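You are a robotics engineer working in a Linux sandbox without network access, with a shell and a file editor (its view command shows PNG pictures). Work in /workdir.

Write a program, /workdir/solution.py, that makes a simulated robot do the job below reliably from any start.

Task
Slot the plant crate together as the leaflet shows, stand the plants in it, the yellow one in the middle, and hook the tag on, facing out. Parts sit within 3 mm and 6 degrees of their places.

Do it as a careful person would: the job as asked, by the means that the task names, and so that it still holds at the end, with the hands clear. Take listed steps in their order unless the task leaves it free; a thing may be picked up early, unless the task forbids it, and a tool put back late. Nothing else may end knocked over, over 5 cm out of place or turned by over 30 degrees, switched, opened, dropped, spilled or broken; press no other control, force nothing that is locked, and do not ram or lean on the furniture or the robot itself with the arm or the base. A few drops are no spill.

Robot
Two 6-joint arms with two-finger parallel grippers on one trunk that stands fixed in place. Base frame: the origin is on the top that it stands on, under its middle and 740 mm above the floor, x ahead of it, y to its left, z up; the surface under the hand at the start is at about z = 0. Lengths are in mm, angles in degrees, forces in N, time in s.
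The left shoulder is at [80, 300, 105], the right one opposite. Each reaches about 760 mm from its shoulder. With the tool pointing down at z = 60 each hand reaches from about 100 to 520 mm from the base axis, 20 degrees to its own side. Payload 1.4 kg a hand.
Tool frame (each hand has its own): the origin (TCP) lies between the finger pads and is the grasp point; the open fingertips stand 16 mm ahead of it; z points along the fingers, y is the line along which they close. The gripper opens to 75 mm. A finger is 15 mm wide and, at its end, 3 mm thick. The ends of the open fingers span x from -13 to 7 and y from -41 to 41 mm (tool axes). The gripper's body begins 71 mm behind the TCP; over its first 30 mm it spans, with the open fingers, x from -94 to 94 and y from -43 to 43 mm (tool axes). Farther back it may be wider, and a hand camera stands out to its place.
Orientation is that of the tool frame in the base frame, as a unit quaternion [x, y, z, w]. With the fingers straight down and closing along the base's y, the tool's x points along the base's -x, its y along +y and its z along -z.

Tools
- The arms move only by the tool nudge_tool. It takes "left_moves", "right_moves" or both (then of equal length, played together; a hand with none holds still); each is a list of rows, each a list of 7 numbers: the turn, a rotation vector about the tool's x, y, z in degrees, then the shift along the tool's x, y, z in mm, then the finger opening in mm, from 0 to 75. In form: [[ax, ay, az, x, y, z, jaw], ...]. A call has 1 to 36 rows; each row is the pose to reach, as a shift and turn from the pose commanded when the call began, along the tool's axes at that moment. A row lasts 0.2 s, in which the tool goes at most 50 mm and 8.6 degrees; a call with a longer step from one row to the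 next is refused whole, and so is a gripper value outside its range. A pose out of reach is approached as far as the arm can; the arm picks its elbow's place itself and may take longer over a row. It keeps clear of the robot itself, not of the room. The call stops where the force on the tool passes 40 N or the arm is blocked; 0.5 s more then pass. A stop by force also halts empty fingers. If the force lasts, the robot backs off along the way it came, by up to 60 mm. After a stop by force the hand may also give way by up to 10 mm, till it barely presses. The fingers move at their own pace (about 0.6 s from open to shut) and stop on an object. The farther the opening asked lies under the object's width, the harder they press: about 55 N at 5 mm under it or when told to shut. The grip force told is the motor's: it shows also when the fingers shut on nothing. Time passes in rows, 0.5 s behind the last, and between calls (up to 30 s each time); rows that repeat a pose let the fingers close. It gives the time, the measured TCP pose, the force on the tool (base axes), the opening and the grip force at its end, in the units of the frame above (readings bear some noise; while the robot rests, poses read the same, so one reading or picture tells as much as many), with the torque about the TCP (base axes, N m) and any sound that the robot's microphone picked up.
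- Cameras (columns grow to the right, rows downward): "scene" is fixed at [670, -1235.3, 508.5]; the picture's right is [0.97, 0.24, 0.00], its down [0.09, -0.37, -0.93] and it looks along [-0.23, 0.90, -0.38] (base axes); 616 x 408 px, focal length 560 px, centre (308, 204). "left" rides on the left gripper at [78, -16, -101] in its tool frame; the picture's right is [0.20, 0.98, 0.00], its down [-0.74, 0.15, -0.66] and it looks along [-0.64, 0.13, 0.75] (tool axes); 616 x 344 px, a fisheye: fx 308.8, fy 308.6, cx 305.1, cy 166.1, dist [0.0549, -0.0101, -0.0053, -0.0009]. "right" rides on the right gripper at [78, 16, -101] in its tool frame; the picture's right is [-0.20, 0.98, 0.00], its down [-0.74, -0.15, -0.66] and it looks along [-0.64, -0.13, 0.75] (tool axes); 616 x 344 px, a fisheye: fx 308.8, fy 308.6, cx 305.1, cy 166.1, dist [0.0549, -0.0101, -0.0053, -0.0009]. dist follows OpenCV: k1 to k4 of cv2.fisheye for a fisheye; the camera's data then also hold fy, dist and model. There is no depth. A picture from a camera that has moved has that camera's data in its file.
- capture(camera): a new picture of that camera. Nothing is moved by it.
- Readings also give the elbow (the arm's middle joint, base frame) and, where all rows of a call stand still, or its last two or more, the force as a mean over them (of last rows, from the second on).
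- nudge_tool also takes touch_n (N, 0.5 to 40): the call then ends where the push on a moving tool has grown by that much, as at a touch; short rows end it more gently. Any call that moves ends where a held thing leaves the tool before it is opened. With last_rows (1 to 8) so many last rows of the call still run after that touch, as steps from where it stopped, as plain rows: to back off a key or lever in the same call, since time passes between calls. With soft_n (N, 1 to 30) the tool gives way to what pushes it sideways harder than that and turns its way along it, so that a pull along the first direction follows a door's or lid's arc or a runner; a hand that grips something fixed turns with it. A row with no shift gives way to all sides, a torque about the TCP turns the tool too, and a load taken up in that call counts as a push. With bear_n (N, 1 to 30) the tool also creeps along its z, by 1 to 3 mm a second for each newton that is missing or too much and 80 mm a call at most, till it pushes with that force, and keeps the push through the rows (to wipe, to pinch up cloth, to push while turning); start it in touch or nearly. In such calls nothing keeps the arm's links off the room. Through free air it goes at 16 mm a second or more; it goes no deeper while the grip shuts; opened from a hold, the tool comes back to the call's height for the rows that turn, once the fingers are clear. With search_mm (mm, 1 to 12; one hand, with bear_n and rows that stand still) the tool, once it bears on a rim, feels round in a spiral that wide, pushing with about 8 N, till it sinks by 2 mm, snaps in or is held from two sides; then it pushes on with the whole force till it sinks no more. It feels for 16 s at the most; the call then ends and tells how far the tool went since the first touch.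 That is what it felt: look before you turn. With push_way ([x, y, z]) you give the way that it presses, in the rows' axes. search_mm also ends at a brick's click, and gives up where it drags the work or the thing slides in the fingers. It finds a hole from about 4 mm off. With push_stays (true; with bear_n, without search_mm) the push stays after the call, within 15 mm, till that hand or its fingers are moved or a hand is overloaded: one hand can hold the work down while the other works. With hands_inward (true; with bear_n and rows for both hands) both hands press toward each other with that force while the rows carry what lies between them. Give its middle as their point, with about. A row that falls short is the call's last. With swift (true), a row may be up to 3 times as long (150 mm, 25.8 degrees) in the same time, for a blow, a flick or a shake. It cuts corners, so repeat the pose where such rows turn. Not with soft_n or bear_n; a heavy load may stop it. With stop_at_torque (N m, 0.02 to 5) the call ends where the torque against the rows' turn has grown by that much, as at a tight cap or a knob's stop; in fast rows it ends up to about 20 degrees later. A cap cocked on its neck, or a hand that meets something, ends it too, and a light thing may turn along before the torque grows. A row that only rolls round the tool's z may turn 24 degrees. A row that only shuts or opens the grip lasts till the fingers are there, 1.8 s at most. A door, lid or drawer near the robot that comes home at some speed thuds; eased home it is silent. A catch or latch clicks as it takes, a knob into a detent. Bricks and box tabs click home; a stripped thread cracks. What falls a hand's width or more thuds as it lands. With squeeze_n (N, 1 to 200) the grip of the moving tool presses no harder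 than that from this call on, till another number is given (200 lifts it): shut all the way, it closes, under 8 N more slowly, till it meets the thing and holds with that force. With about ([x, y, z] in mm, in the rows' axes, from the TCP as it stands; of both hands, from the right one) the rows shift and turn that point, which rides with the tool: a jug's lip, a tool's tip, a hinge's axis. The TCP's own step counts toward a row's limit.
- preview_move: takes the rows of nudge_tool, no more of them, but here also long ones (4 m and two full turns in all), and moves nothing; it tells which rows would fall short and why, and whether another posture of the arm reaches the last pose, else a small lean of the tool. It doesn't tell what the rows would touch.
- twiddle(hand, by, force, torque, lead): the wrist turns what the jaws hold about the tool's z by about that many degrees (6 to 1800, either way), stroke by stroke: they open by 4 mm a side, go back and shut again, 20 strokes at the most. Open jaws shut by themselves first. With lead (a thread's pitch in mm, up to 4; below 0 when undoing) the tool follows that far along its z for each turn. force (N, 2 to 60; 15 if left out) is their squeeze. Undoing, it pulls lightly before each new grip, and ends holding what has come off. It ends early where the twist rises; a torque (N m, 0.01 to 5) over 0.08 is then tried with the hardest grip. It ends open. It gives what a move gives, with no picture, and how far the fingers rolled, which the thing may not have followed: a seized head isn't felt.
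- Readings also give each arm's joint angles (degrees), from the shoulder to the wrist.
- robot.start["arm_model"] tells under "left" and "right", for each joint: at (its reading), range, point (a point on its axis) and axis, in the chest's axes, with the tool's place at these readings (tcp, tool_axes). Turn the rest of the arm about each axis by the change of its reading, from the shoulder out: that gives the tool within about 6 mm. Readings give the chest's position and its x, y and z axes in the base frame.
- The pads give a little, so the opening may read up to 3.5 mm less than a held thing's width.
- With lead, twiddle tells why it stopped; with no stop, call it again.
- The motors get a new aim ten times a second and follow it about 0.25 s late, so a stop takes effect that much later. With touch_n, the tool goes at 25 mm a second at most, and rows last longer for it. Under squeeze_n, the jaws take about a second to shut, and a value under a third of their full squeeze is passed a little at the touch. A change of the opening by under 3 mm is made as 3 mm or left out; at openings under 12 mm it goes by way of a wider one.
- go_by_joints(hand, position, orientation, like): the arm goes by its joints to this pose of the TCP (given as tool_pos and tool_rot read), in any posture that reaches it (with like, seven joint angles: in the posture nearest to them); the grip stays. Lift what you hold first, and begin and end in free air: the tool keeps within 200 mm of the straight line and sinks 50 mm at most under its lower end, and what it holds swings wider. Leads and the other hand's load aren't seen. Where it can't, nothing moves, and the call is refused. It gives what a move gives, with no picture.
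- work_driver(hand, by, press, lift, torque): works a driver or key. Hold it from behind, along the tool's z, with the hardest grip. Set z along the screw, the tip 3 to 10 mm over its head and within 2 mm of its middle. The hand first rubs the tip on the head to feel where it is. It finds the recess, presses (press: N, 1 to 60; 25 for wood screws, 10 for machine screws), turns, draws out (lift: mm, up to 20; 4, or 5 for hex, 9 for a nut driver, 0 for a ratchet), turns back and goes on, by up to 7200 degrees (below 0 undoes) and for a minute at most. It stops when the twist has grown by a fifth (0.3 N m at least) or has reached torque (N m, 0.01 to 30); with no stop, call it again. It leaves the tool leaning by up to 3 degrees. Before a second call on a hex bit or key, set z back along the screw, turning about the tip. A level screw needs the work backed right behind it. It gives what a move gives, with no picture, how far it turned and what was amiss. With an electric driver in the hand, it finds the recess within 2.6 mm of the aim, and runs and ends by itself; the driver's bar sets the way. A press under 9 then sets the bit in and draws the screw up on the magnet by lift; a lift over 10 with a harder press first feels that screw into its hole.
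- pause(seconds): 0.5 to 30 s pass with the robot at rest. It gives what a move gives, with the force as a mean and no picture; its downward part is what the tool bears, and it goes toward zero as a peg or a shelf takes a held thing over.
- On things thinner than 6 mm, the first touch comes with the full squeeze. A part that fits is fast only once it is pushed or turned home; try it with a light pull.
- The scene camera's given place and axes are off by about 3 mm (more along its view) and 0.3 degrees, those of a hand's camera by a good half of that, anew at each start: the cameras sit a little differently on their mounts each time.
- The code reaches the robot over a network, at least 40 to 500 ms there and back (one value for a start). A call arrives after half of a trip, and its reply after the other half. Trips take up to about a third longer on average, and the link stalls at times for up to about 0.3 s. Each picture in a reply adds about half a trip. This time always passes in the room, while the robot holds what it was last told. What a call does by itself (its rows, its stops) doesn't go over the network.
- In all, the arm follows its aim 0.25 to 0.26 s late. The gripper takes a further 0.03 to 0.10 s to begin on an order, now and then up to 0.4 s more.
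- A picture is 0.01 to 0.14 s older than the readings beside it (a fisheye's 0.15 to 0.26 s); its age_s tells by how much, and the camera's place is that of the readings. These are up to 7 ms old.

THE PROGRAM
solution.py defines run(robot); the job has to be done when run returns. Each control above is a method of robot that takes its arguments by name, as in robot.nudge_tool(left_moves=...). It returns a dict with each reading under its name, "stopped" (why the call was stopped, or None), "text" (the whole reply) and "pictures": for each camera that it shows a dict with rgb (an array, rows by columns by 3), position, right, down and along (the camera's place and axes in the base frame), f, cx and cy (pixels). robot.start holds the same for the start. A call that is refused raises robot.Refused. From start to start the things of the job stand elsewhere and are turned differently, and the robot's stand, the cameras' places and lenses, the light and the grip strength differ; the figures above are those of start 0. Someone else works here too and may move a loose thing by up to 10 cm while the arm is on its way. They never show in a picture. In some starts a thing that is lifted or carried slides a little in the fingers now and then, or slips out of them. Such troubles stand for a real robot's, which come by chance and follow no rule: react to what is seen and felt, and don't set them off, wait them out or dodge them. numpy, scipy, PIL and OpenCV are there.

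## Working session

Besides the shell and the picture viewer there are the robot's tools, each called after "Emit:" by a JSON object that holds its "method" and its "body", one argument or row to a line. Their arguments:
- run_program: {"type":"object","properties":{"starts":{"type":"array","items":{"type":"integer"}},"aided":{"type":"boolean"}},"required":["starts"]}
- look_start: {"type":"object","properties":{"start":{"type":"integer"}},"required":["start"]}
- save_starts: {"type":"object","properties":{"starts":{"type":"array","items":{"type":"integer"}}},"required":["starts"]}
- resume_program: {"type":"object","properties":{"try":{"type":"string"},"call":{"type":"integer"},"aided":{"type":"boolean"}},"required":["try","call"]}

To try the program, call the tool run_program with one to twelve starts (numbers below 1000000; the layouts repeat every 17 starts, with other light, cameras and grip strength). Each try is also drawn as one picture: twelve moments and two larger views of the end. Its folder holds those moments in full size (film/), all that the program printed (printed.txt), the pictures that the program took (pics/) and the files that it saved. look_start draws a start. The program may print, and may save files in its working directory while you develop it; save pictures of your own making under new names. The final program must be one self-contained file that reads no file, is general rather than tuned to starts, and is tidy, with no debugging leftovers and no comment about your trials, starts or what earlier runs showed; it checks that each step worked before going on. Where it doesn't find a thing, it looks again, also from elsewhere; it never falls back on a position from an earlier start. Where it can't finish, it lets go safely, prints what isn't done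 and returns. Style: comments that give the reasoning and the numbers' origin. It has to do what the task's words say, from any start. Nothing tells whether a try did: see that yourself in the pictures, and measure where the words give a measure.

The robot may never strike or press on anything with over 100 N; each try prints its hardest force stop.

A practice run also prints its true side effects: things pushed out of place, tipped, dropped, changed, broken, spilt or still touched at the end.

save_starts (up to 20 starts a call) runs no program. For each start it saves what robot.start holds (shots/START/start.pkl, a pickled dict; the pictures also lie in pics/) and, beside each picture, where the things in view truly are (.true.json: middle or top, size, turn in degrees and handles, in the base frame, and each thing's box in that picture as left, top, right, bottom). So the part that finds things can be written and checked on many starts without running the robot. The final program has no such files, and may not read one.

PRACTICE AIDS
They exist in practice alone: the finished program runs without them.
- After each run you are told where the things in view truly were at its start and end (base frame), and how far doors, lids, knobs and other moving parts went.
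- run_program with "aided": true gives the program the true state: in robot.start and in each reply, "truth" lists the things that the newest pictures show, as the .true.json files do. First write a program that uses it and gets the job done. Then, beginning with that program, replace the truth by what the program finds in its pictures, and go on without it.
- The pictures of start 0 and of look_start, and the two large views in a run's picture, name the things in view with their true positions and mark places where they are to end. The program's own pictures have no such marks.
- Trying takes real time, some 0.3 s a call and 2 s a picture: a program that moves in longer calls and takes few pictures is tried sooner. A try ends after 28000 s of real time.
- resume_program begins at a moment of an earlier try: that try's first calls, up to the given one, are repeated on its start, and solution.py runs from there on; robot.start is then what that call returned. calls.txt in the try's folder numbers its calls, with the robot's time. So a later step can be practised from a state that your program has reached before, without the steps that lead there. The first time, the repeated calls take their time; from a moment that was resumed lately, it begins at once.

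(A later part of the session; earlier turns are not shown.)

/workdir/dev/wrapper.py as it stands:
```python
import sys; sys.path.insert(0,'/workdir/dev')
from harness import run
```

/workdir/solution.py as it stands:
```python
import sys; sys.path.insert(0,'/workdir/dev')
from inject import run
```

```bash
cd /workdir && cat src/d_search.py
```

```text
# ---------------------------------------------------------------- finding things

def level_camera(belief, shots):
    """Joint offsets from a sweep: both sight lines to a feature share a plane with the camera's way."""
    sift, matcher = cv2.SIFT_create(700), cv2.BFMatcher()
    features = [sift.detectAndCompute(cv2.cvtColor(v.rgb, cv2.COLOR_RGB2GRAY), v.free) for v, _ in shots]
    pairs = []
    for i, ((keys_a, a), (keys_b, b)) in enumerate(zip(features, features[1:])):
        if len(keys_a) > 10 and len(keys_b) > 10:
            good = [m for m, n in matcher.knnMatch(a, b, k=2) if m.distance < .7 * n.distance]
            if len(good) > 10:
                pairs.append((i, shots[i][0].rays(np.array([keys_a[m.queryIdx].pt for m in good])),
                              shots[i + 1][0].rays(np.array([keys_b[m.trainIdx].pt for m in good]))))
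    q = np.array([q for _, q in shots])
    mean, spread = belief.offset.copy(), np.sqrt(np.diag(belief.P)[belief.OFFSET])

    def misses(offset):
        C = belief.arm.forward(q + offset) @ CAMERA
        result = [(offset - mean) / spread]
        for i, a, b in pairs:
            way, a, b = C[i + 1, :3, 3] - C[i, :3, 3], a @ C[i, :3, :3].T, b @ C[i + 1, :3, :3].T
            angle = np.degrees((unit(np.cross(way, a)) * b).sum(1))
            # False matches are capped, and a pair counts as 3 readings good to 0.1 degrees,
            # because all its features share the noise of the joint readings.
            result.append(.4 * np.arctan(angle / .4) / .1 * np.sqrt(3 / len(a)))
        return np.concatenate(result)

    result = least_squares(misses, mean)
    belief.reset(belief.OFFSET, result.x, np.full(6, .15))
    belief.P[belief.OFFSET, belief.OFFSET] += inv(result.jac.T @ result.jac)


class Plan:
    """Pictures laid over each other on a grid, as seen from above at a chosen height."""
    STEP = 4.

    def __init__(self, shots, centre, reach, taken=()):
        """Nothing is sought in the circles (point, radius) that are taken."""
        self.shots, self.taken = shots, taken
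        ticks = np.arange(-reach, reach + 1, self.STEP)
        self.grid = np.stack(np.meshgrid(centre[0] + ticks, centre[1] + ticks, [0.], indexing='ij'), -1)[:, :, 0]

    def layer(self, z, read, unseen):
        """Mean over the pictures of read(view, camera rotation, points, row, column)."""
        total, count = .2 * unseen, .2
        for view, camera in self.shots:
            points = apply(inv(camera), self.grid + z * UP).astype(np.float32)
            row, column, shows = view.cells(view.project(points))
            weight = shows * np.minimum(1, (300 / norm(points, axis=-1)) ** 2)  # near pictures are sharper
            total, count = total + weight * read(view, camera[:3, :3], points, row, column), count + weight
        return (total / count).astype(np.float32)

    def edges(self, z):
        angles = np.arange(DIRECTIONS) * np.pi / DIRECTIONS
        tangents = np.c_[np.cos(angles), np.sin(angles), 0 * angles]
        edges = self.layer(z, lambda view, R, points, row, column: view.edge_maps(1)[
            view.direction(points, (tangents @ R)[:, None, None].astype(np.float32)), row, column], .1)
        return edges - cv2.GaussianBlur(edges.mean(0), (0, 0), 4)  # else clutter fits any outline

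    def colour(self, z, mask):
        return self.layer(z, lambda view, R, points, row, column: cv2.GaussianBlur(
            mask(*np.moveaxis(view.image, -1, 0)).astype(np.float32), (0, 0), 2)[row, column], .3)

    def peaks(self, score, count):
        """Grid cells of the highest scores, 20 mm apart at least."""
        score = score.copy()
        for point, radius in self.taken:
            score[norm((self.grid - point)[..., :2], axis=-1) < radius] = -np.inf
        for _ in range(count):
            cell = np.unravel_index(score.argmax(), score.shape)
            yield cell
            score[norm(self.grid - self.grid[cell], axis=-1) < 20] = -np.inf

    def outlines(self, pieces):
        """Likely x, y, yaw of the pieces, by sliding their upper edges over the grid at every turn."""
        rows = []
        for piece in pieces:
            shape = piece.shape
            points, tangents = apply(piece.at, shape.points), shape.tangents @ piece.at[:3, :3].T
            upper = (np.abs(tangents[:, 2]) < .1) & (shape.points[:, 2] > shape.points[:, 2].min() + 1)
            if not shape.is_round:
                rows.append(np.c_[points, np.arctan2(tangents[:, 1], tangents[:, 0]), shape.weight][upper])
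        rows = np.vstack(rows)
        total = np.cumsum(np.sqrt(rows[:, 4]))
        x, y, z, angle, _ = rows[np.searchsorted(total, np.linspace(0, total[-1] * .999, 220))].T
        z = 2 * np.rint(z / 2)
        pad, size = int(np.hypot(x, y).max() / self.STEP) + 2, len(self.grid)
        layers = {h: np.pad(self.edges(h), ((0, 0), (pad, pad), (pad, pad)))
                  for h in np.unique(z)}
        best, best_yaw = np.zeros((size, size)), np.zeros((size, size))
        for yaw in range(-180, 180, 3):
            cells = np.rint(apply(flat(yaw=yaw), np.c_[x, y, z]) / self.STEP).astype(int) + pad
            directions = np.rint((angle + np.radians(yaw)) / np.pi * DIRECTIONS).astype(int) % DIRECTIONS
            score = np.zeros((size, size), np.float32)
            for (i, j, _), h, d in zip(cells, z, directions):
                score += layers[h][d, i:i + size, j:j + size]
            best_yaw[score > best] = yaw
            best = np.maximum(best, score)
        return [(*self.grid[cell][:2], best_yaw[cell]) for cell in self.peaks(best, 5)]

    def plants(self, blossom):
        """Likely places of plants: blossom 80 mm over the table with terracotta under it."""
        score = self.colour(80, blossom) * (self.colour(20, terracotta) + .1) * (self.colour(45, terracotta) + .1)
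        score = cv2.GaussianBlur(score, (0, 0), 2)
        return [(*self.grid[cell][:2], 0) for cell in self.peaks(score, 3) if score[cell] > .05]

    def patches(self, colour, length, width, height):
        """Likely places of a patch of that colour and size."""
        layer = self.colour(height, colour)
        ticks = np.arange(-32, 33) * self.STEP
        window = np.stack(np.meshgrid(ticks, ticks, [0.], indexing='ij'), -1)[:, :, 0]
        scores = []
        for yaw in range(0, 180, 6):
            out = (np.abs(apply(flat(yaw=-yaw), window)[..., :2]) - (length / 2, width / 2)).max(-1)
            inside, border = out < 0, (out >= 0) & (out < 10)
            scores.append(cv2.filter2D(layer, -1, inside / inside.sum() - .5 * border / border.sum()))
        best, turns = np.max(scores, 0), 6 * np.argmax(scores, 0)
        return [flat(*self.grid[cell][:2], turns[cell]) for cell in self.peaks(best, 4) if best[cell] > .25]


# Ratios of the channels, so that they hold in any light; pale wood has blue above half its green.
def pink(r, g, b):
    return (r > 2 * g) & (b > g) & (r > 1.3 * b) & (r > 30)


def yellow(r, g, b):
    return (b < .38 * g) & (g > .58 * r) & (r > g) & (r > 50)


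def terracotta(r, g, b):
    return (g > .3 * r) & (g < .62 * r) & (b < .9 * g) & (r > 30)


def green(r, g, b):
    return (g > 1.1 * r) & (g > 1.1 * b)


def reddish(r, g, b):
    """Posts: clearly redder than the table, which is most of the wood in any picture."""
    ratio = (r + 5) / (g + 5)
    return ratio > 1.11 * np.median(ratio[r > b])


def blooms(view, T, blossom):
    """Whether that colour shows over a pot at T (camera frame); None if it is out of view or behind the pot."""
    points = np.array(list(itertools.product(range(-15, 16, 5), range(-15, 16, 5), (75, 85))))
    row, column, shows = view.cells(view.project(apply(T, points)))
    if shows.mean() > .7 and inv(T)[2, 3] > 0:
        return bool(blossom(*view.image[row, column][shows].T).mean() > .08)


# ---------------------------------------------------------------- parts that have fallen over

DETOUR = 50.  # the cost of setting a part down once more
MIDDLE = flat(z=25)  # of a post or a slat
LAID = pose(turn([90, 0, 0])) @ inv(MIDDLE)  # a slat on its face, about its middle; its upper edge is at -y
TOPPLED_POST = pose(turn([0, 90, 0]), (0, 0, 12)) @ inv(MIDDLE)
TOPPLED_POT = pose(turn([0, 90, 0]), (-78, 0, 26.4))  # on its band, the flowers over the origin


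@dataclass
class Fallen:
    """How a part that lies is found and taken."""
    colour: callable  # None for a plant, which is found by its flowers
    patch: tuple      # length and width of that colour from above, and its height over the table
    attitudes: list   # that the part may have on the ground, with the patch along x
    direct: Grip      # with which it can go straight to its seat
    rescue: Grip      # for where there is no room for that


def by_sides(kind, heights, headings, tilts, shorts):
    """The usual grip, but the fingers stop short of the part's axis, or they would meet the table."""
    options = []
    for z, heading, tilt, short in itertools.product(heights, headings, tilts, shorts):
        T = backed(aim((0, 0, z), heading, tilt), short)
        sunk = kind.foot + 8 - lowest(T, skin(kind.grip.width))  # into the table, were the part stood up
        options.append((T, short + (DETOUR + sunk / 5) * (sunk > 0)))
    return replace(kind.grip, choices=options)


def fallen_slat(kind, length, faces):
    """It may lean on something.  Lying flat, it is taken by its edges, the fingertips brushing the ground."""
    attitudes = [yaw @ pose(turn([roll, 0, 0])) @ inv(MIDDLE) for yaw in yaws(180) for roll in (0, 30, 55, 75, 90)]
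    attitudes = [shifted(T, -lowest(T, kind.shape.skin()) * UP) for T in attitudes]
    turns = [MIDDLE @ pose(turn([0, flip, 0])) @ inv(MIDDLE) @ yaw for flip in (0, 180) for yaw in yaws(180)]
    options = [(inv(LAID) @ backed(aim((x, 0, abs(tilt) / 11 - 7), 0, tilt), 16), abs(x) / 8 + abs(tilt) / 2)
               for x in np.linspace(-1, 1, 5) * (length / 2 - 9) for tilt in range(-24, 49, 12)]
    # The wrist gets no nearer than 20 degrees to level fingers; the lower one then lifts the edge by 17 mm.
    return Fallen(green, (length, SLAT_HEIGHT, 18), attitudes, replace(kind.grip, opening=56, lean=20, choices=faces),
                  Grip(SLAT_HEIGHT, 61, 61, 200, 25, turns, options, brush=9.5))


FALLEN = {POST: Fallen(reddish, (66, 24, 18), [yaw @ TOPPLED_POST @ roll for yaw in yaws(180) for roll in yaws(90)],
                       POST.grip, by_sides(POST, (44, 30, 14), (0, 90, 180, 270),
                                           (*range(-120, -39, 10), *range(50, 141, 10)), (8, 11))),
          POT: Fallen(None, (36, 36, 36), [yaw @ TOPPLED_POT for yaw in yaws(20)],
                      POT.grip, by_sides(POT, (45,), (0,), range(-120, 141, 8), (0, 5, 9))),
          LONG: fallen_slat(LONG, 210, LONG.grip.choices),
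          END: fallen_slat(END, 76, choices(0, 50, (0,), range(0, 30, 5), 15))}  # shallow, to miss a post under it
```

```bash
cd /workdir && sed -n 1,450p src/e_job.py
```

```text
# ---------------------------------------------------------------- the job

GLIMPSE = 25  # edge samples that will do where a place is already known closely
SEATED = (1, 1, 1, 1, 1, 2.5)  # how far a piece that went home may be from its place
TAG_MIDDLE = .6  # where the camera, looking along the slat, measures a tag that hangs in its middle


class Seat:
    """A place in the crate, and the piece that has been fitted there."""

    def __init__(self, kind, at, after=(), blossom=None):
        self.kind, self.at, self.after, self.blossom, self.piece = kind, at, after, blossom, None
        self.hover = 80 - at[2, 3] if kind is POT else kind.rims[0] + 7  # a pot has to pass the posts

    def home(self):
        """Where the piece belongs on the floor, given how the pieces that bear it really stand."""
        if self.kind in (LONG, END):
            a, b = (seat.piece.at for seat in self.after)
            ends = []
            for post, other in (a, b), (b, a):
                bottoms = apply(post, [(5.9, GROOVE_OFFSET, POST_HEIGHT), (GROOVE_OFFSET, 5.9, POST_HEIGHT)])
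                ends.append(bottoms[norm(bottoms - other[:3, 3], axis=1).argmin()])
            dx, dy, _ = ends[0] - ends[1]
            return flat(*np.mean(ends, 0)[:2], np.degrees(np.arctan2(dy, dx)), FLOOR_TOP)
        if self.kind is TAG:
            top = apply(self.after[0].piece.at, [(0, 0, SLAT_HEIGHT)])[0]
            return flat(self.at[0, 3], top[1], 0, top[2])
        return self.at


def crate_seats():
    """In the leaflet's order; the crate's front is its -y side."""
    posts = [Seat(POST, flat(x, y, yaw, FLOOR_TOP)) for x, y, yaw in MORTISES]
    longs = [Seat(LONG, flat(0, y, 0, FLOOR_TOP), after) for y, after in ((47.5, posts[::2]), (-47.5, posts[1::2]))]
    ends = [Seat(END, flat(x, 0, 90, FLOOR_TOP), after) for x, after in ((114.5, posts[:2]), (-114.5, posts[2:]))]
    # The near hole is the tightest for the hand, so it gets the nearest plant, which is held most steeply.
    pots = [Seat(POT, flat(x, 0, 0, POT_HOLE_BOTTOM), blossom=pink if x else yellow) for x in POT_HOLES]
    return posts + longs + ends + pots + [Seat(TAG, flat(TAG_MIDDLE, -47.5, 0, FLOOR_TOP + SLAT_HEIGHT), longs[1:])]


class Job:
    # Survey rings: radius, height and tilt of the hand.  The first shows nearly all within reach.
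    RINGS = (250, 180, 13), (180, 150, 0), (330, 200, 22)

    def __init__(self, robot):
        def pieces(kind, places):
            return [Piece(kind.shape, at, kind) for at in places]

        kit = [('crate floor', [Piece(floor_shape())]),
               ('timber board', [Piece(rack_shape())] + pieces(POST, POST_SOCKETS)
                + pieces(LONG, LONG_HOLDERS) + pieces(END, END_HOLDERS)),
               ('plant board', [Piece(tray_shape())] + pieces(TAG, [TAG_ON_STAND]))]
        kit += [(name + ' plant', pieces(POT, [np.eye(4)])) for name in ('pink', 'yellow', 'other pink')]
        kit += [('loose part', []) for _ in POST_SOCKETS]
        self.things = [Thing(name, slice(Belief.THINGS + 3 * i, Belief.THINGS + 3 * i + 3), parts)
                       for i, (name, parts) in enumerate(kit)]
        self.floor, self.rack, self.tray = self.things[:3]
        self.plants, self.spares = self.things[3:6], self.things[6:]
        self.blossom = {plant.pieces[0]: b for plant, b in zip(self.plants, (pink, yellow, pink))}
        self.seats = crate_seats()
        self.hand = Hand(robot, len(self.things))
        self.arm, self.belief = self.hand.arm, self.hand.belief
        self.held = self.grip = self.goal = None  # the piece in the fingers, how it is held, and its seat
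        self.gripped = 0.  # the opening at which it was taken
        self.origin = None  # the thing that it stood on, and its place there
        self.lost = None  # a piece that has fallen, the point where that was noticed, and its origin
        self.rng = np.random.default_rng(0)

    # ------------------------------------------------------------ the map

    def bodies(self):
        return [(p, self.belief.place(t) @ p.at) for t in self.things if t.known for p in t.pieces]

    def space(self, *without):
        return Space(self.hand, self.bodies(), without)

    def in_the_way(self, camera, pieces):
        """All else that may hide the pieces, in that camera's frame."""
        bodies = self.bodies() + ([(self.held, self.belief.tool() @ self.belief.in_hand())] if self.held else [])
        return [(p.shape, inv(camera) @ T) for p, T in bodies if p not in pieces]

    def hand_skin(self, opening):
        if not self.held:
            return skin(opening)
        load = self.held.shape.skin()
        return skin(self.grip.width, np.c_[apply(self.belief.in_hand(), load[:, :3]), load[:, 3]])

    # ------------------------------------------------------------ moving

    def aimed(self):
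        return self.arm.forward(self.hand.command + self.belief.offset)

    def route(self, start, end, opening, ground=0.):
        return self.space().route(start, end, self.hand_skin(opening), self.rng, ground)

    def travel(self, T, opening=None, height=CRUISE):
        """Up to cruising height and over to the point of it that is nearest to T."""
        hand = self.hand
        opening = hand.jaw if opening is None else opening
        space, points = self.space(), self.hand_skin(max(opening, hand.jaw))
        first, last = (hand.joints(space.above(P, points, height)) for P in (self.aimed(), T))
        if norm(first - hand.command) > .5:
            hand.play(hand.rows(self.route(hand.command, first, hand.jaw), 20))
        hand.play(hand.rows(self.route(first, last, opening, height - 18)), None if self.held else opening)

    def move(self, T):
        self.hand.play(self.hand.rows(self.route(self.hand.command, self.hand.joints(T), self.hand.jaw), 20))

    def approach(self, T, away):
        """From cruising height, or from near by, to T along the line from T + away."""
        start = self.hand.joints(shifted(T, away))
        self.hand.ease(T, away, self.route(self.hand.command, start, self.hand.jaw)[:-1])

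    # ------------------------------------------------------------ looking

    def match(self, view, pieces, where, least, doubts):
        """Whether the picture shows the pieces at where(x), or None if too little of them is in view.

        Each of the doubts lets more of the state give way.  They are tried in turn till the
        outline fits well, and a bolder one has to fit clearly better to be believed.
        """
        belief, best = self.belief, None
        others = self.in_the_way(belief.camera(), pieces)
        for rank, doubt in enumerate(doubts):
            for slot, spread in doubt:
                belief.loosen(slot, spread)
            prior = belief.expect(where)
            match = track(view, pieces, prior[0], prior[2], others, self.rng)
            if match.seen < least and not rank:
                return None
            score = match.share - .07 * rank - .003 * match.surprise
            if match.seen >= least and self.credible(view, match, pieces[0], others) and (not best or score > best[0]):
                best = score, belief.P.copy(), prior, match
            if best and best[0] > .8 - .07 * rank:
                break
        if best:
            _, belief.P, prior, match = best
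            belief.update(*prior, match)
            for piece, at in zip(pieces, match.places):
                piece.at = at
        return bool(best)

    def credible(self, view, match, piece, others):
        if piece.kind is POT and piece is not self.held:  # the pots are all alike
            if (blooms(view, match.T @ piece.at, self.blossom[piece]) is False
                    or any(shape is POT.shape and norm((T - match.T)[:3, 3]) < 40 for shape, T in others)):
                return False
        # A board that is off by one socket still has over half of its many edges in place.
        return match.share > (.68 if match.seen > 300 else .58) and match.surprise < 35

    def see(self, view, thing, least=None):
        """A loose thing creeps when it is touched; at second thought, it or the arm's errors have jumped."""
        doubts = [[(thing.slot, (.5, .5, .15))], [(thing.slot, (4, 4, 1.2)), (Belief.OFFSET, (0, *5 * [.4]))]]
        return self.match(view, thing.pieces, lambda x: self.belief.place(thing, x), least or thing.ample, doubts)

    def see_held(self, view):
        """The pads fix a flat part sideways; between them it can slide by a centimetre and swing a little.

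        Where it is not found, the doubt stays in the filter, and the next picture is searched more widely.
        """
        rock = .5 if self.held.kind is POT else .03
        doubts = [[(Belief.GRIP, spread)] for spread in (
            (.5, rock / 2, .5, rock, .5, rock), (3, .1, 3, .7, 3, .5), (6, .1, 9, .7, 4, .5))]
        return self.match(view, [self.held], lambda x: self.belief.tool(x) @ self.belief.in_hand(x), GLIMPSE, doubts)

    def look(self):
        view = self.hand.look()
        if self.held:
            if not self.holds():
                raise Retry('the %s has slipped' % self.held.kind.name)
            self.see_held(view)
        return view

    def look_at(self, point):
        """A picture that has the point just over the fingertips, taken from well above the work."""
        ways = np.array(list(itertools.product(range(0, 45, 5), range(230, 500, 30))))
        poses = np.array([aim(point, self.arm.bearing(point), tilt) @ pose(position=-far * SIGHT - CAMERA[:3, 3])
                          for tilt, far in ways])
        opening = self.hand.jaw if self.held else 75
        points = self.hand_skin(opening)
        cost = (self.space().cost(poses, points) + ways @ (.1, .1)
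                + np.maximum(CRUISE + 25 - lowest(poses, points), 0))
        self.travel(poses[cost.argmin()], opening)
        return self.look()

    def observe(self, thing):
        """Take a picture and bring the held part and the thing up to date."""
        view = self.look()
        if self.see(view, thing, GLIMPSE) is False:
            raise Moved(thing)
        return view

    def inspect(self, thing, piece):
        """Look over the thing before reaching in: from near by, the camera sees little of it."""
        view = self.look_at((self.belief.place(thing) @ piece.at)[:3, 3] * (1, 1, 0) + 30 * UP)
        if not self.see(view, thing, GLIMPSE if thing in self.spares else None):
            raise Moved(thing)
        self.see_neighbours(view, thing)
        return view

    def see_neighbours(self, view, thing):
        """What the hand has to pass on its way to the thing."""
        if thing in self.spares:
            neighbours = self.rack, self.floor, self.tray
        else:
            neighbours = () if thing in (self.rack, self.floor) else (self.tray, *self.plants)
        for other in neighbours:
            if other.pieces and other is not thing:
                self.see(view, other)

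    def refit(self, view, piece, spread, thing=None):
        """Measure how a piece sits in the crate or the thing: whether it was found, or None if it hardly shows."""
        camera = self.belief.camera()
        frame = inv(camera) @ self.belief.place(thing or self.floor)
        match = track(view, [Piece(piece.shape)], frame @ piece.at, np.diag(np.square(spread)),
                      self.in_the_way(camera, [piece]), self.rng)
        if match.seen >= 20 and match.share >= .55:
            piece.at = inv(frame) @ match.T
            return True
        if piece.kind is POT:  # the slats hide the pot, but not its flowers
            return blooms(view, frame @ piece.at, self.blossom[piece])
        return None if match.seen < 30 else False

    def find_grooves(self, view, thing, post):
        """A post that has been on its side may be a quarter turn off on the map."""
        camera = self.belief.camera()
        frame, others = inv(camera) @ self.belief.place(thing), self.in_the_way(camera, [post])
        post.settle(max((post.at @ yaw for yaw in yaws(90)), key=lambda at: track(
            view, [Piece(post.shape)], frame @ at, np.eye(6), others, self.rng).evidence))

    def sweep(self, ring, bearings):
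        """Pictures from along a ring round the arm's base, with the joint readings of each."""
        radius, height, tilt = ring
        poses = [aim(self.arm.around(b, radius, height), b, tilt) for b in bearings]
        self.travel(poses[0], 75)
        shots = []
        for T in poses:
            self.hand.play(self.hand.rows([self.hand.joints(T)]))
            shots.append((self.hand.look(), self.belief.q))
        return shots

    def cameras(self, shots):
        mount = CAMERA @ twist(self.belief.x[Belief.MOUNT])
        return [(view, self.arm.forward(q + self.belief.offset) @ mount) for view, q in shots]

    def locate(self, thing, shots, centre, reach):
        """Search the pictures for the thing, and put it on the map if its outline fits somewhere."""
        shots, best = self.cameras(shots), (0, None, None)
        # The pots are all alike, and so are the two boards: the places of the others are left out.
        if thing in self.plants:
            taken = [(T[:3, 3], 45) for p, T in self.bodies() if p.kind is POT and p not in thing.pieces]
            guesses = Plan(shots, centre, reach, taken).plants(self.blossom[thing.pieces[0]])
        else:
            taken = [(T[:3, 3], 150) for p, T in self.bodies() if not p.kind and p not in thing.pieces]
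            guesses = Plan(shots, centre, reach, taken).outlines(thing.pieces)
        spread = np.diag(np.square([12, 12, 2, .6, .6, 2]))
        for guess in guesses:
            z = self.ground_at(guess[:2]) if thing in self.plants else 0.
            place = flat(*guess, z)
            sights = [(view, camera, inv(camera) @ place, self.in_the_way(camera, thing.pieces))
                      for view, camera in shots]
            sights.sort(key=lambda s: -Samples(s[0], posed(thing.pieces, s[2]), s[3]).weight.sum() / norm(s[2][:3, 3]))
            for view, camera, expected, others in sights[:2]:
                match = track(view, thing.pieces, expected, spread, others, self.rng)
                if match.seen > thing.ample and match.share > max(.6, best[0]):
                    best = match.share, camera @ match.T, z
        if best[0]:
            _, T, thing.z = best
            yaw = yaw_of(T)
            if thing is self.floor:  # the same both ways round: its front is the side the kit is laid out to
                front = yaw_of(self.belief.place(self.floor if thing.known else self.rack))
                yaw = front + (yaw - front + 90) % 180 - 90
            # At this low angle, a degree of doubt in the camera's pitch is 3 % of the distance.
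            out = (T[:3, 3] - self.arm.base) * (1, 1, 0)
            self.belief.reset(thing.slot, (*T[:2, 3], yaw), (.015 * norm(out), .015 * norm(out), 2))
            self.belief.P[thing.slot, thing.slot] += np.outer(.03 * out, .03 * out)
            thing.known = True
        return bool(best[0])

    def locate_lying(self, thing, shots, centre, reach):
        """The same for a part that has fallen over: every way of lying is tried on each patch of its colour."""
        piece = thing.pieces[0]
        fallen, bare, shots = FALLEN[piece.kind], [Piece(piece.shape)], self.cameras(shots)
        parts = [(p.shape, T) for p, T in self.bodies() if p.kind and p is not piece]
        plan = Plan([(view.without([(s, inv(camera) @ T) for s, T in parts]), camera) for view, camera in shots],
                    centre, reach)
        ways = [shifted(way, BOARD_TOP * UP) for way in fallen.attitudes]

        def clearness(shot, T):
            view, camera = shot
            samples = Samples(view, [(piece.shape, inv(camera) @ T)], self.in_the_way(camera, [piece]))
            return samples.weight.sum() / norm((camera - T)[:3, 3])

        def fitted(shot, T, spread):
            view, camera = shot
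            match = track(view, bare, inv(camera) @ T, spread, self.in_the_way(camera, [piece]), self.rng)
            return match, camera @ match.T

        for patch in plan.patches(fallen.colour or self.blossom[piece], *fallen.patch):
            if self.space(piece).beyond(patch[:3, 3]) > 25:  # the leaflet shows such parts too
                continue
            shots.sort(key=lambda shot: -clearness(shot, patch @ ways[-1]))
            fits = [fitted(shots[0], patch @ way, np.diag(np.square([7, 7, 7, 9, 9, 8]))) for way in ways]
            fits.sort(key=lambda f: -f[0].evidence)
            # A second picture, from elsewhere, settles the distance and throws out chance matches.
            pairs = [(match, *fitted(shots[1], T, match.covariance + np.diag(np.square([2, 2, 2, 1, 1, 1]))))
                     for match, T in fits[:5]]
            first, second, T = max(pairs, key=lambda p: p[0].evidence + p[1].evidence)
            if min(first.share, second.share) > .72 and min(first.seen, second.seen) > 30:
                self.enter(thing, piece, T)
                return True
        return False

    def enter(self, thing, piece, T):
        """Put a part that is on its own on the map."""
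        self.belief.reset(thing.slot, (*T[:2, 3], 0), (4, 4, 2))
        thing.z, thing.known, thing.pieces = T[2, 3], True, [piece]
        piece.settle(pose(T[:3, :3]))

    def ground_at(self, xy):
        local = np.abs(inv(self.belief.place(self.tray)) @ (*xy, 0, 1))
        return BOARD_TOP if self.tray.known and local[0] < 120 and local[1] < 150 else 0.

    def survey(self):
        bearings = np.arange(-60, 61, 15.)
        shots = self.sweep(self.RINGS[0], bearings)
        for ring in self.RINGS[1:]:
            bearings = bearings[::-1]
            shots += self.sweep(ring, bearings)
            if not self.rack.known:
                level_camera(self.belief, shots)
            for thing in self.rack, self.floor, self.tray, *self.plants:
                if not thing.known and (thing is self.rack or self.rack.known):
                    self.locate(thing, shots, self.arm.around(0, 350, 0), 520)
            if all(thing.known for thing in self.things if thing.pieces):
                return
        raise GiveUp('not found: ' + ', '.join(t.name for t in self.things if t.pieces and not t.known))

    def find_again(self, thing):
        """It may have been moved, or have fallen over: look from above, then from farther and farther round."""
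        centre = self.belief.place(thing)[:3, 3] * (1, 1, 0)
        view = self.look_at(centre + 30 * UP)
        self.belief.loosen(thing.slot, (20, 20, 0) if thing in self.plants else (6, 6, 2))
        if thing in self.spares:  # it may have rolled or tipped, which following it would not show
            self.see_neighbours(view, thing)
        elif self.see(view, thing):
            return
        if thing is self.floor and self.match(view, thing.pieces[:1], lambda x: self.belief.place(thing, x), 60, [[]]):
            for piece in thing.pieces[1:]:  # the floor has stayed, so something on it may not have
                self.confirm(view, piece)
        shots, piece = [(view, self.belief.q)], thing.pieces[0]

        def found(reach):
            if piece.kind is POT:
                piece.settle(np.eye(4))
            return (thing not in self.spares and self.locate(thing, shots, centre, reach)
                    or piece.kind in FALLEN and self.locate_lying(thing, shots, centre, reach))

        bearing = self.arm.bearing(centre)
        for side in -1, 1:
            shots.append((self.look_at(centre + turn([0, 0, bearing]) @ (-50, 70 * side, 30)), self.belief.q))
        if found(200):
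            return
        rings = sorted(self.RINGS, key=lambda ring: abs(ring[0] + 120 - norm(centre - self.arm.base)))
        for ring, span in zip(rings, (15, 30, 60)):
            shots += self.sweep(ring, np.unique(np.clip(bearing + np.arange(-span, span + 1, 15), -75, 65)))
            if found(320 + 3 * span):
                return
        raise GiveUp('the %s cannot be found' % thing.name)

    # ------------------------------------------------------------ choosing grasps

    def rate(self, grip, place, grasps, space, opening, lift, lean=0.):
        """Cost of each grasp on a part at that place, and the turn of the part that gives it."""
        rolls = np.unique([-lean, 0, lean])
        turns = np.array([T @ pose(turn([roll, 0, 0])) for T in grip.turns for roll in rolls])
        T = backed(place @ turns[:, None] @ grasps, grip.brush)
        cost = (space.cost(T, skin(opening)) + .5 * space.cost(backed(T, grip.run_in), skin(opening))
                + .5 * space.cost(shifted(T, lift), skin(grip.width)) + np.tile(abs(rolls), len(grip.turns))[:, None])
        return cost.min(0), turns[cost.argmin(0)]

    def rate_seat(self, seat, grasps, spare=0.):
        grip = seat.kind.grip
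        return self.rate(grip, self.belief.place(self.floor) @ seat.home(), grasps, self.space(),
                         grip.release, (seat.hover + 14 + spare) * UP)

    def rate_ahead(self, seat, grasps):
        """The same before the part is taken: it had better still get there after sliding down by 8 mm."""
        return np.minimum(self.rate_seat(seat, grasps, 8)[0], self.rate_seat(seat, grasps)[0] + 2 * CRAMPED)

    def rate_take(self, thing, piece, grip, space):
        lean = 0. if thing is self.floor and not piece.lies else grip.lean
        cost, turns = self.rate(grip, self.belief.place(thing) @ piece.at, grip.grasps, space, grip.opening,
                                self.way_out(thing, piece), lean)
        return cost + grip.costs, turns

    def way_out(self, thing, piece):
        """Up out of the holder; where that is free, also inward, as the arm reaches higher there."""
        kind, place = piece.kind, self.belief.place(thing) @ piece.at
        if thing is self.floor and not piece.lies:
            return (kind.rims[0] + 12) * UP
        inward = unit((self.arm.base - place[:3, 3]) * (1, 1, 0))
        free = {POT: 12 * inward, TAG: 22 * (inward @ place[:3, 0]) * place[:3, 0]}
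        return kind.lift * UP + free.get(kind, 0)

    def open_seats(self, kind, piece=None):
        return [s for s in self.seats if s.kind is kind and not s.piece and all(a.piece for a in s.after)
                and (piece is None or s.blossom is self.blossom.get(piece))]

    def sources(self, kind):
        """The pieces still to be fitted, each with the thing it is on, nearest first."""
        fitted = [s.piece for s in self.seats]
        return sorted(((t, p) for t in self.things for p in t.of(kind) if p not in fitted),
                      key=lambda s: norm((self.belief.place(s[0]) @ s[1].at)[:3, 3] - self.arm.base))

    def choose(self, kind):
        """The next piece, with the thing it is on, its grip, its turn, its grasp and its seat, if it can go there."""
        sources, takes, cleared = [], [], self.space(*(piece for _, piece in self.sources(kind)))
        for thing, piece in self.sources(kind):
            grip = FALLEN[kind].direct if piece.lies else kind.grip
            if thing is self.floor and not piece.lies:  # there is hardly more room than it was let go in
                grip = replace(grip, opening=grip.release + 3)
            take = self.rate_take(thing, piece, grip, self.space(piece))
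            if take[0].min() < HOPELESS or not (piece.lies or thing in self.spares):
                sources.append((thing, piece, grip))
                takes.append(take)
                continue
            rescue = FALLEN[kind].rescue
            cost, turns = self.rate_take(thing, piece, rescue, self.space(piece))
            if cost.min() < HOPELESS:
                return thing, piece, rescue, turns[cost.argmin()], rescue.grasps[cost.argmin()], None
            # Go on with the others only if that frees it; else they might be fitted on top of it.
            if min(self.rate_take(thing, piece, way, cleared)[0].min() for way in (grip, rescue)) > HOPELESS:
                sources = []
                break
        if not sources:
            raise GiveUp('the fingers cannot get at the fallen %s' % kind.name)
        seats = self.open_seats(kind)
        puts = {grip: np.array([self.rate_ahead(seat, grip.grasps) for seat in seats])
                for grip in {grip for _, _, grip in sources}}

        def pick(i, j, cost):
            best = cost.argmin()
            return (*sources[i], takes[i][1][best], sources[i][2].grasps[best], seats[j])

        if kind is POT:
            # One that is too far for a grasp that also suits the crate is taken anyhow, and set down nearer.
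            for j, i in itertools.product(range(len(seats)), range(len(sources))):
                cost = takes[i][0] + np.minimum(puts[POT.grip][j], 2 * CRAMPED)
```

```bash
cd /workdir && sed -n 451,900p src/e_job.py
```

```text
                if seats[j].blossom is self.blossom[sources[i][1]] and cost.min() < HOPELESS:
                    return pick(i, j, cost)
            raise GiveUp('no plant is within reach')
        # Each of the others must keep a seat that it can be taken to once its neighbours are gone.
        # One that is out of its holder goes first, as it is easily knocked over.
        later = np.minimum([(self.rate_take(*source, cleared)[0] + puts[source[2]]).min(1) for source in sources], 1000)
        now = [take[0] + puts[grip] - HOPELESS * (thing is not self.rack)
               for (thing, _, grip), take in zip(sources, takes)]
        total, i, j = min((now[i][j].min() + later[range(len(sources)), order].sum() - later[i, j], i, j)
                          for order in itertools.permutations(range(len(seats)), len(sources))
                          for i, j in enumerate(order))
        if np.isinf(total):
            raise GiveUp('no grasp takes the next %s to its place' % kind.name)
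        return pick(i, j, now[i][j])

    # ------------------------------------------------------------ taking and putting

    def holds(self):
        return abs(self.hand.width - self.gripped) < 3

    def grab(self, thing, piece, grip, grasp):
        """Shut the fingers on the piece, with the tool at that pose on it; returns where that is."""
        hand, belief = self.hand, self.belief

        def target():
            return belief.place(thing) @ piece.at @ grasp

        # A plant or the tag is far out and at the picture's edge from up here, so it is looked at once more lower down.
        far = piece.kind in (POT, TAG)
        self.travel(backed(target(), grip.run_in + 25 * far), grip.opening, OVER_PLANTS if far else CRUISE)
        for _ in range(1 + far):
            before = target()
            self.observe(thing)
            if norm((target() - before)[:3, 3]) > 30:
                raise Retry('the %s is not where it seemed' % thing.name)
            self.move(backed(target(), grip.run_in))
        hand.straight(target(), 5)
        self.observe(thing)
        if norm((target() - belief.tool())[:3, 3]) > 12:
            hand.balk(target(), 'the hand has not got to the %s' % thing.name)
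        # Shutting shakes the joints free of their friction, and the arm then settles on its command.
        hand.straight(target())
        hand.set_jaw(0, squeeze_n=grip.squeeze)
        hand.set_jaw(0)
        if abs(hand.width - grip.width + 1) > 3.5:  # the pads give by about a millimetre
            hand.set_jaw(grip.opening)
            hand.slide(-grip.run_in * belief.tool()[:3, 2])
            hand.shunned.append(target())
            raise Moved(thing)
        self.grip, self.gripped = grip, hand.width
        return target()

    def take(self, thing, piece, grip, turned, grasp):
        belief = self.belief
        target, lift = self.grab(thing, piece, grip, turned @ grasp), self.way_out(thing, piece)
        # The pads square the part up; along them it sits as far off as the hand was.
        miss = untwist(inv(target) @ belief.tool())
        belief.grasp, self.held = inv(grasp), piece
        belief.reset(Belief.GRIP, (-miss[0], 0, -miss[2], 0, -miss[4], 0), (1.5, .15, 1.5, .25, 1, .25))
        self.origin = thing, piece.rest
        thing.pieces.remove(piece)
        piece.settle(np.eye(4))
        belief.loosen(thing.slot, (2, 2, .5))
        self.hand.slide(lift)
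        self.look()

    def let_go(self):
        """Open and draw back; the held part has to be on the map by now."""
        self.held = None
        self.hand.relax()
        self.hand.set_jaw(self.grip.release, squeeze_n=200)
        self.hand.slide(-self.grip.run_in * self.belief.tool()[:3, 2])

    def strain(self, place):
        """The cost of the hardest slat to fit, were the floor at that place."""
        space = self.space(*self.floor.pieces)
        slats = [(s, s.kind.grip) for s in self.seats if s.kind in (LONG, END)]
        return max((self.rate(grip, place @ s.at, grip.grasps, space, grip.release, (s.hover + 22) * UP)[0]
                    + grip.costs).min() for s, grip in slats)

    def make_room(self):
        """The wrist cannot lift a slat over the posts if it is far off and crosswise: then turn the floor first."""
        here, space = self.belief.place(self.floor), self.space(*self.floor.pieces)
        if self.strain(here) < CRAMPED:
            return
        # Well within the 50 mm and 30 degrees by which a thing may end out of its place.
        shifts = [np.zeros(3)] + [30 * T[:3, 0] for T in yaws(60)]
        moves = [np.r_[shift, yaw * UP] for shift in shifts for yaw in range(-21, 22, 7)]
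        moves = [m for m in moves if not m.any()
                 or space.gaps(here @ twist(m), self.floor.pieces[0].shape.skin())[:-1].min() > 8]
        move = min(moves, key=lambda m: self.strain(here @ twist(m)) + norm(m) / 4)
        if move.any():
            self.slide_floor(move)

    def slide_floor(self, move):
        belief, board, grip = self.belief, self.floor.pieces[0], BY_THE_WALL
        self.inspect(self.floor, board)
        here, space = belief.place(self.floor), self.space(board)
        cost = sum(space.cost(place @ grip.grasps, skin(grip.opening)) for place in (here, here @ twist(move)))
        grasp = grip.grasps[(cost + grip.costs).argmin()]
        self.grab(self.floor, board, grip, grasp)
        try:
            self.hand.play(self.hand.joints(belief.place(self.floor) @ twist(np.linspace(0, move, 16)) @ grasp))
        finally:
            T = belief.tool() @ inv(grasp)
            belief.reset(self.floor.slot, (*T[:2, 3], yaw_of(T)), (5, 5, 3))
            self.let_go()

    def put(self):
        piece, kind = self.held, self.held.kind
        seats = self.open_seats(kind, piece)
        if not seats or not self.goal and kind not in (LONG, END):
            return self.set_down()
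        self.inspect(self.floor, self.floor.pieces[0])
        if not self.goal:
            return self.perch()
        grasp = inv(self.belief.in_hand())[None]
        seat, cost, turns = min(((seat, *self.rate_seat(seat, grasp)) for seat in seats),
                                key=lambda r: r[1][0] - 20 * (r[0] is self.goal))
        if np.isinf(cost[0]) and kind is TAG:  # it would not stand to be taken anew
            raise GiveUp('the tag cannot be brought to its place')
        if np.isinf(cost[0]) or kind is POT and cost[0] > CRAMPED and grasp[0, 2, 2] > -.8:
            return self.set_down()
        height = self.insert(seat, turns[0])
        seat.piece = piece
        piece.settle(seat.home() @ turns[0])
        self.floor.pieces.append(piece)
        self.let_go()
        if not self.refit(self.observe(self.floor), piece, SEATED) or height > 2.5:
            self.confirm(self.inspect(self.floor, piece), piece, height > 2.5 and kind is not POT)

    def confirm(self, view, piece, doubtful=False):
        """A piece of the crate that is seen out of its place has to be taken again."""
        if not doubtful and self.refit(view, piece, SEATED) is not False:
            return
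        found = self.refit(view, piece, (3, 3, 15, 4, 4, 6))
        error = untwist(inv(piece.rest) @ piece.at)
        if found and norm(error[:3]) < 3 and norm(error[3:]) < 6:  # the task's tolerances
            return
        for seat in self.seats:
            if seat.piece is piece:
                seat.piece = None
        piece.settle(piece.at)
        if not found:
            self.floor.pieces.remove(piece)
            self.lost = piece, (self.belief.place(self.floor) @ piece.at)[:3, 3], (self.floor, piece.at)
        raise Retry('one %s is not in its place' % piece.kind.name)

    def check_tag(self):
        """Nothing guides the tag along its slat.  If it has ended near the tolerance, hang it again and aim off."""
        seat = self.seats[-1]
        tag, off = seat.piece, seat.piece.at[0, 3] - TAG_MIDDLE
        if abs(off) > 2.2:
            seat.at, seat.piece = seat.at @ flat(x=-.7 * off), None
            tag.settle(tag.at)
            raise Retry('the tag hangs %.1f mm off the middle' % abs(off))

    def insert(self, seat, turned):
        """Peck at the rim, lightly, till the part goes in; then press it home.

        Sliding about on the rim would only rock the posts.  So after each miss the hand
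        rises, corrects what the picture showed, and comes down again.
        """
        kind, hand, belief = seat.kind, self.hand, self.belief
        foot = flat(z=kind.foot)

        def tool_for(x, y, yaw, height):
            return belief.place(self.floor) @ seat.home() @ turned @ flat(x, y, yaw, height) @ inv(belief.in_hand())

        def measure():
            """x, y, yaw and height of the part's foot against its home."""
            self.observe(self.floor)
            E = inv(belief.place(self.floor) @ seat.home() @ turned @ foot) @ belief.tool() @ belief.in_hand() @ foot
            return np.array([E[0, 3], E[1, 3], yaw_of(E), E[2, 3]])

        def margin(error):
            """Positive where the part would go in."""
            across = np.abs(error[..., 1]) + kind.play[2] * np.abs(np.radians(error[..., 2]))
            return np.minimum(kind.play[0] - np.abs(error[..., 0]), kind.play[1] - across)

        # What the camera may have got wrong, weighted by how well it explains the misses so far.
        # A fifth of the guesses are far out, for when an outline has caught a wrong edge.
        biases = self.rng.normal(size=(750, 3)) * kind.doubt * np.repeat((1, 3), (600, 150))[:, None]
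        odds = np.ones(len(biases))

        def chances(error):
            return np.clip(.5 + margin(error[..., None, :3] + biases), 0, 1)

        def descend(error):
            for rim in kind.rims:
                hand.slide(-(error[3] - rim + 6) * UP, 2)
                error = measure()
                if error[3] > rim - 3:
                    break
            return error

        entry, hover = kind.rims[0], seat.hover
        self.travel(tool_for(0, 0, 0, hover + 14))
        measure()
        for _ in range(3):
            self.approach(tool_for(0, 0, 0, hover), 14 * UP)
            error = measure()
            hand.learn(belief.tool())
            if kind is not POT or margin(error) > -2.5:
                break
        wish, patience = np.zeros(3), 0
        for count in range(24):
            hand.ease(tool_for(*wish, entry + 3.5), (hover - entry + 7) * UP)
            before = measure()
            hand.learn(belief.tool(), max(1 / (count + 1.4), .35))  # a running mean
            patience += 1
            if chances(before) @ odds < (.8 - .1 * patience) * (chances(wish) @ odds):
                continue
            error = descend(before)
            if error[3] < kind.rims[-1] - 3:
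                break
            odds *= 1 - .85 * chances(before)
            wish, patience = -biases[(chances(-biases) @ odds).argmax()], 0
        else:
            raise Retry('the %s does not go in' % kind.name)
        # The arm gives about 0.6 N for each mm that the command lies beyond the seat.  Where it is
        # blocked it slides off sideways, so the push ends there: the part drops the last bit by itself.
        for beyond in (2,) if kind is POT else (3, 6, 6, 6):
            hand.slide(-(error[3] + beyond) * UP, 6)
            error = measure()
            if error[3] < 1.5 or norm(error[:2]) > 4:
                break
        if error[3] > 8:
            raise Retry('the %s does not go home' % kind.name)
        return max(error[3], 0)

    def spot(self, T, space, air):
        """The held part's pose T let down to the ground, if that is even there and it has that much air."""
        load = self.held.shape.skin()
        grounds = {self.ground_at(point[:2]) for point in apply(T, load[:, :3])}
        place = shifted(T, (max(grounds) - lowest(T, load)) * UP)
        if len(grounds) == 1 and space.gaps(shifted(place, 25 * UP), load).min() > air:
            return place

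    def free_place(self, attitude, radii, sides):
        """The best free place for the held part in that attitude, turned by one of sides from the arm's bearing."""
        kind, grip, space, grasp = self.held.kind, self.grip, self.space(), inv(self.belief.in_hand())
        # The table is only sure to be there between the arm's base and the kit.
        right = min(map(self.arm.bearing, apply(self.belief.place(self.tray), self.tray.pieces[0].shape.points)))
        best = HOPELESS, None
        for bearing, radius, side in itertools.product(np.arange(right - 8, 20, 8), radii, sides):
            place = self.spot(flat(*self.arm.around(bearing, radius, 0)[:2], bearing + side) @ attitude, space, 22)
            if place is None:
                continue
            cost, turns = self.rate(grip, place, grasp[None], space, grip.opening, 30 * UP)
            cost = cost[0] + norm(place[:3, 3] - self.belief.tool()[:3, 3]) / 50
            if attitude[2, 2] < .7 and cost < best[0]:
                again = FALLEN[kind].rescue
                grasps = again.grasps[again.costs < DETOUR]
                cost += self.rate(again, place, grasps, space, again.opening, 30 * UP)[0].min()
            if cost < best[0]:
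                best = cost, place @ turns[0]
        return best[1]

    def set_down(self):
        """Stand the held part on a free spot, where it can be taken again from above.

        If it is held too flat for that, lay it crosswise near the base: there the wrist leans far both ways.
        """
        kind, belief, grasp = self.held.kind, self.belief, inv(self.belief.in_hand())
        upright = flat(yaw=np.degrees(np.arctan2(grasp[0, 1], grasp[1, 1])))  # the fingers close along y
        options = [(upright, range(330, 500, 30), (0,)), (upright, (240, 280, 320), (-90, 90))]
        if kind in FALLEN:
            lying = LAID if kind in (LONG, END) else pose(turn([0, -90 * np.sign(grasp[2, 0]), 0])) @ upright
            options.append((lying, (240, 280, 320, 360), (-90, -60, 60, 90)))
        for option in options:
            place = self.free_place(*option)
            if place is not None:
                break
        else:
            raise GiveUp('there is no room to set the %s down' % kind.name)
        self.travel(shifted(place, 25 * UP) @ grasp)
        self.see(self.look(), self.tray)
        self.approach(shifted(place, -5 * UP) @ inv(belief.in_hand()), 30 * UP)
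        self.release(place)

    def perch(self):
        """Lay a slat that is held by its edges on top of a post: there the fingers can get under it."""
        belief, piece, faces = self.belief, self.held, FALLEN[self.held.kind].direct
        floor, space, grasp = belief.place(self.floor), self.space(), inv(belief.in_hand())[None]
        onward = np.min([self.rate_ahead(seat, faces.grasps) for seat in self.open_seats(piece.kind)], 0)
        options = []
        for post, yaw in itertools.product(self.floor.of(POST), yaws(15)):
            at = post.at @ yaw @ flat(y=-6, z=POST_HEIGHT + 3) @ LAID  # its middle stays 6 mm inside the post's top
            cost, turns = self.rate(self.grip, floor @ at, grasp, space, self.grip.release, 30 * UP)
            again = self.rate(faces, floor @ at, faces.grasps, space, faces.opening, 25 * UP, faces.lean)[0]
            options.append((cost[0] + (again + faces.costs + onward).min(), at, turns[0]))
        cost, at, turned = min(options, key=lambda option: option[0])
        if cost > HOPELESS:
            raise GiveUp('there is no room to take the %s by its faces' % piece.kind.name)

        def tool_for(height):
            return shifted(belief.place(self.floor) @ at @ turned, height * UP) @ inv(belief.in_hand())

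        self.travel(tool_for(25))
        self.observe(self.floor)
        self.approach(tool_for(5), 20 * UP)
        self.observe(self.floor)
        self.hand.learn(belief.tool())
        self.approach(tool_for(-3), 20 * UP)
        piece.settle(at)
        self.floor.pieces.append(piece)
        self.let_go()
        self.confirm(self.inspect(self.floor, piece), piece)
        piece.settle(piece.at)

    def vacant(self, piece):
        """The thing that stands for the piece on the map while it is on its own."""
        if piece.kind is POT:
            return self.plants[list(self.blossom).index(piece)]
        return next(thing for thing in self.spares if not thing.pieces)

    def release(self, place):
        """Let go of the held part, which stays by itself about at that place."""
        T = self.belief.tool() @ self.belief.in_hand()
        self.enter(self.vacant(self.held), self.held, pose(place[:3, :3], (*T[:2, 3], place[2, 3])))
        self.let_go()

    def save_plant(self):
        """The pot has slid down and hangs by its flowers: stand it up, right here if there is room."""
        belief = self.belief
        belief.grasp = inv(belief.tool()) @ shifted(belief.tool() @ belief.in_hand(), -22 * UP)
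        belief.reset(Belief.GRIP, 0, (6, 2, 6, 3, 6, 3))
        self.gripped = self.hand.width
        self.look()
        T = belief.tool() @ belief.in_hand()
        place = self.spot(flat(*T[:2, 3], yaw_of(T)), self.space(), 4)
        if place is None:
            return self.set_down()
        self.hand.slide((place[2, 3] - T[2, 3] - 2) * UP, 4)
        self.release(place)

    def recover(self):
        """Put the lost piece back on the map: it may have dropped into its holder again."""
        piece, point, (thing, at) = self.lost
        piece.settle(at)
        if thing.pieces and piece.kind is not POT:
            view = self.look_at((self.belief.place(thing) @ at)[:3, 3] * (1, 1, 0) + 30 * UP)
            if not self.see(view, thing):
                raise Moved(thing)
            if self.refit(view, piece, (8, 1, .5, 2, .5, 1), thing):
                piece.settle(at @ flat(x=(inv(at) @ piece.at)[0, 3]))
                thing.pieces.append(piece)
                self.lost = None
                return
        if piece.kind not in FALLEN:
            raise GiveUp('the %s has fallen where it cannot be taken by its hook' % piece.kind.name)
        thing, self.lost = self.vacant(piece), None
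        self.enter(thing, piece, flat(*point[:2], 0, self.ground_at(point[:2])))
        raise Moved(thing)

    def withdraw(self):
        """Out of whatever the hand is in, the way it came."""
        T = self.belief.tool()
        if self.held:
            self.hand.set_jaw(0)  # if the part has slipped, the fingers may still be closing
        if self.held and not self.holds():
            if self.held.kind is POT and self.hand.width > 25:
                return self.save_plant()
            self.lost, self.held = (self.held, (T @ self.belief.in_hand())[:3, 3], self.origin), None
        low = lowest(T, self.hand_skin(self.hand.jaw)[-len(self.held.shape.skin()) if self.held else 0:])
        if low < 80:
            self.hand.relax()
            self.hand.slide((85 - low) * UP if self.held else -45 * T[:3, 2])

    # ------------------------------------------------------------ the whole

    def step(self):
        """Fit the next part in the leaflet's order."""
        kind = self.held.kind if self.held else next(seat.kind for seat in self.seats if not seat.piece)
        if not self.held:
            sources = self.sources(kind)
            for thing, piece in sources:
                if thing in self.spares:
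                    view = self.inspect(thing, piece)
                    if kind is POST:
                        self.find_grooves(view, thing, piece)
            if kind in (POT, TAG):
                self.inspect(*sources[0])
            *pick, self.goal = self.choose(kind)
            self.take(*pick)
        self.put()

    def do(self):
        self.survey()
        attempts, missing, begun = collections.Counter(), None, False
        while True:
            done = sum(bool(seat.piece) for seat in self.seats)
            attempts[done] += 1
            if attempts[done] > 14:
                raise GiveUp('too many attempts at one part')
            try:
                if missing:
                    self.find_again(missing)
                    missing = None
                if self.lost:
                    self.recover()
                if not begun:
                    self.make_room()
                    begun = True
                if done == len(self.seats):
                    view = self.inspect(self.floor, self.floor.pieces[0])
                    for seat in self.seats:
                        self.confirm(view, seat.piece)
                    return self.check_tag()
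                self.step()
            except Retry as why:
                print('Trying again:', why)
                missing = why.thing if isinstance(why, Moved) else missing
                with contextlib.suppress(Retry):  # then the way up to cruising height has to do
                    self.withdraw()

    def leave(self):
        """Set down what is still held, and take the hand away from the work."""
        with contextlib.suppress(Retry, GiveUp):
            if self.held:
                self.withdraw()
            if self.held:
                self.set_down()
        with contextlib.suppress(Retry):
            self.travel(aim(self.arm.around(-30, 250, 180), -30, 13), self.hand.jaw if self.held else 75)


def run(robot):
    job = Job(robot)
    try:
        job.do()
        print('The crate is built, planted and tagged.')
    except (GiveUp, Retry) as why:
        left = [seat.kind.name for seat in job.seats if not seat.piece]
        print('Stopped: %s.  Not done: %s.' % (why, ', '.join(left) or 'the last check'))
    job.leave()
```

```bash
cd /workdir && cp dev/wrapper.py solution.py && cp -r src dev/src_052
```

```text
(no output)
```

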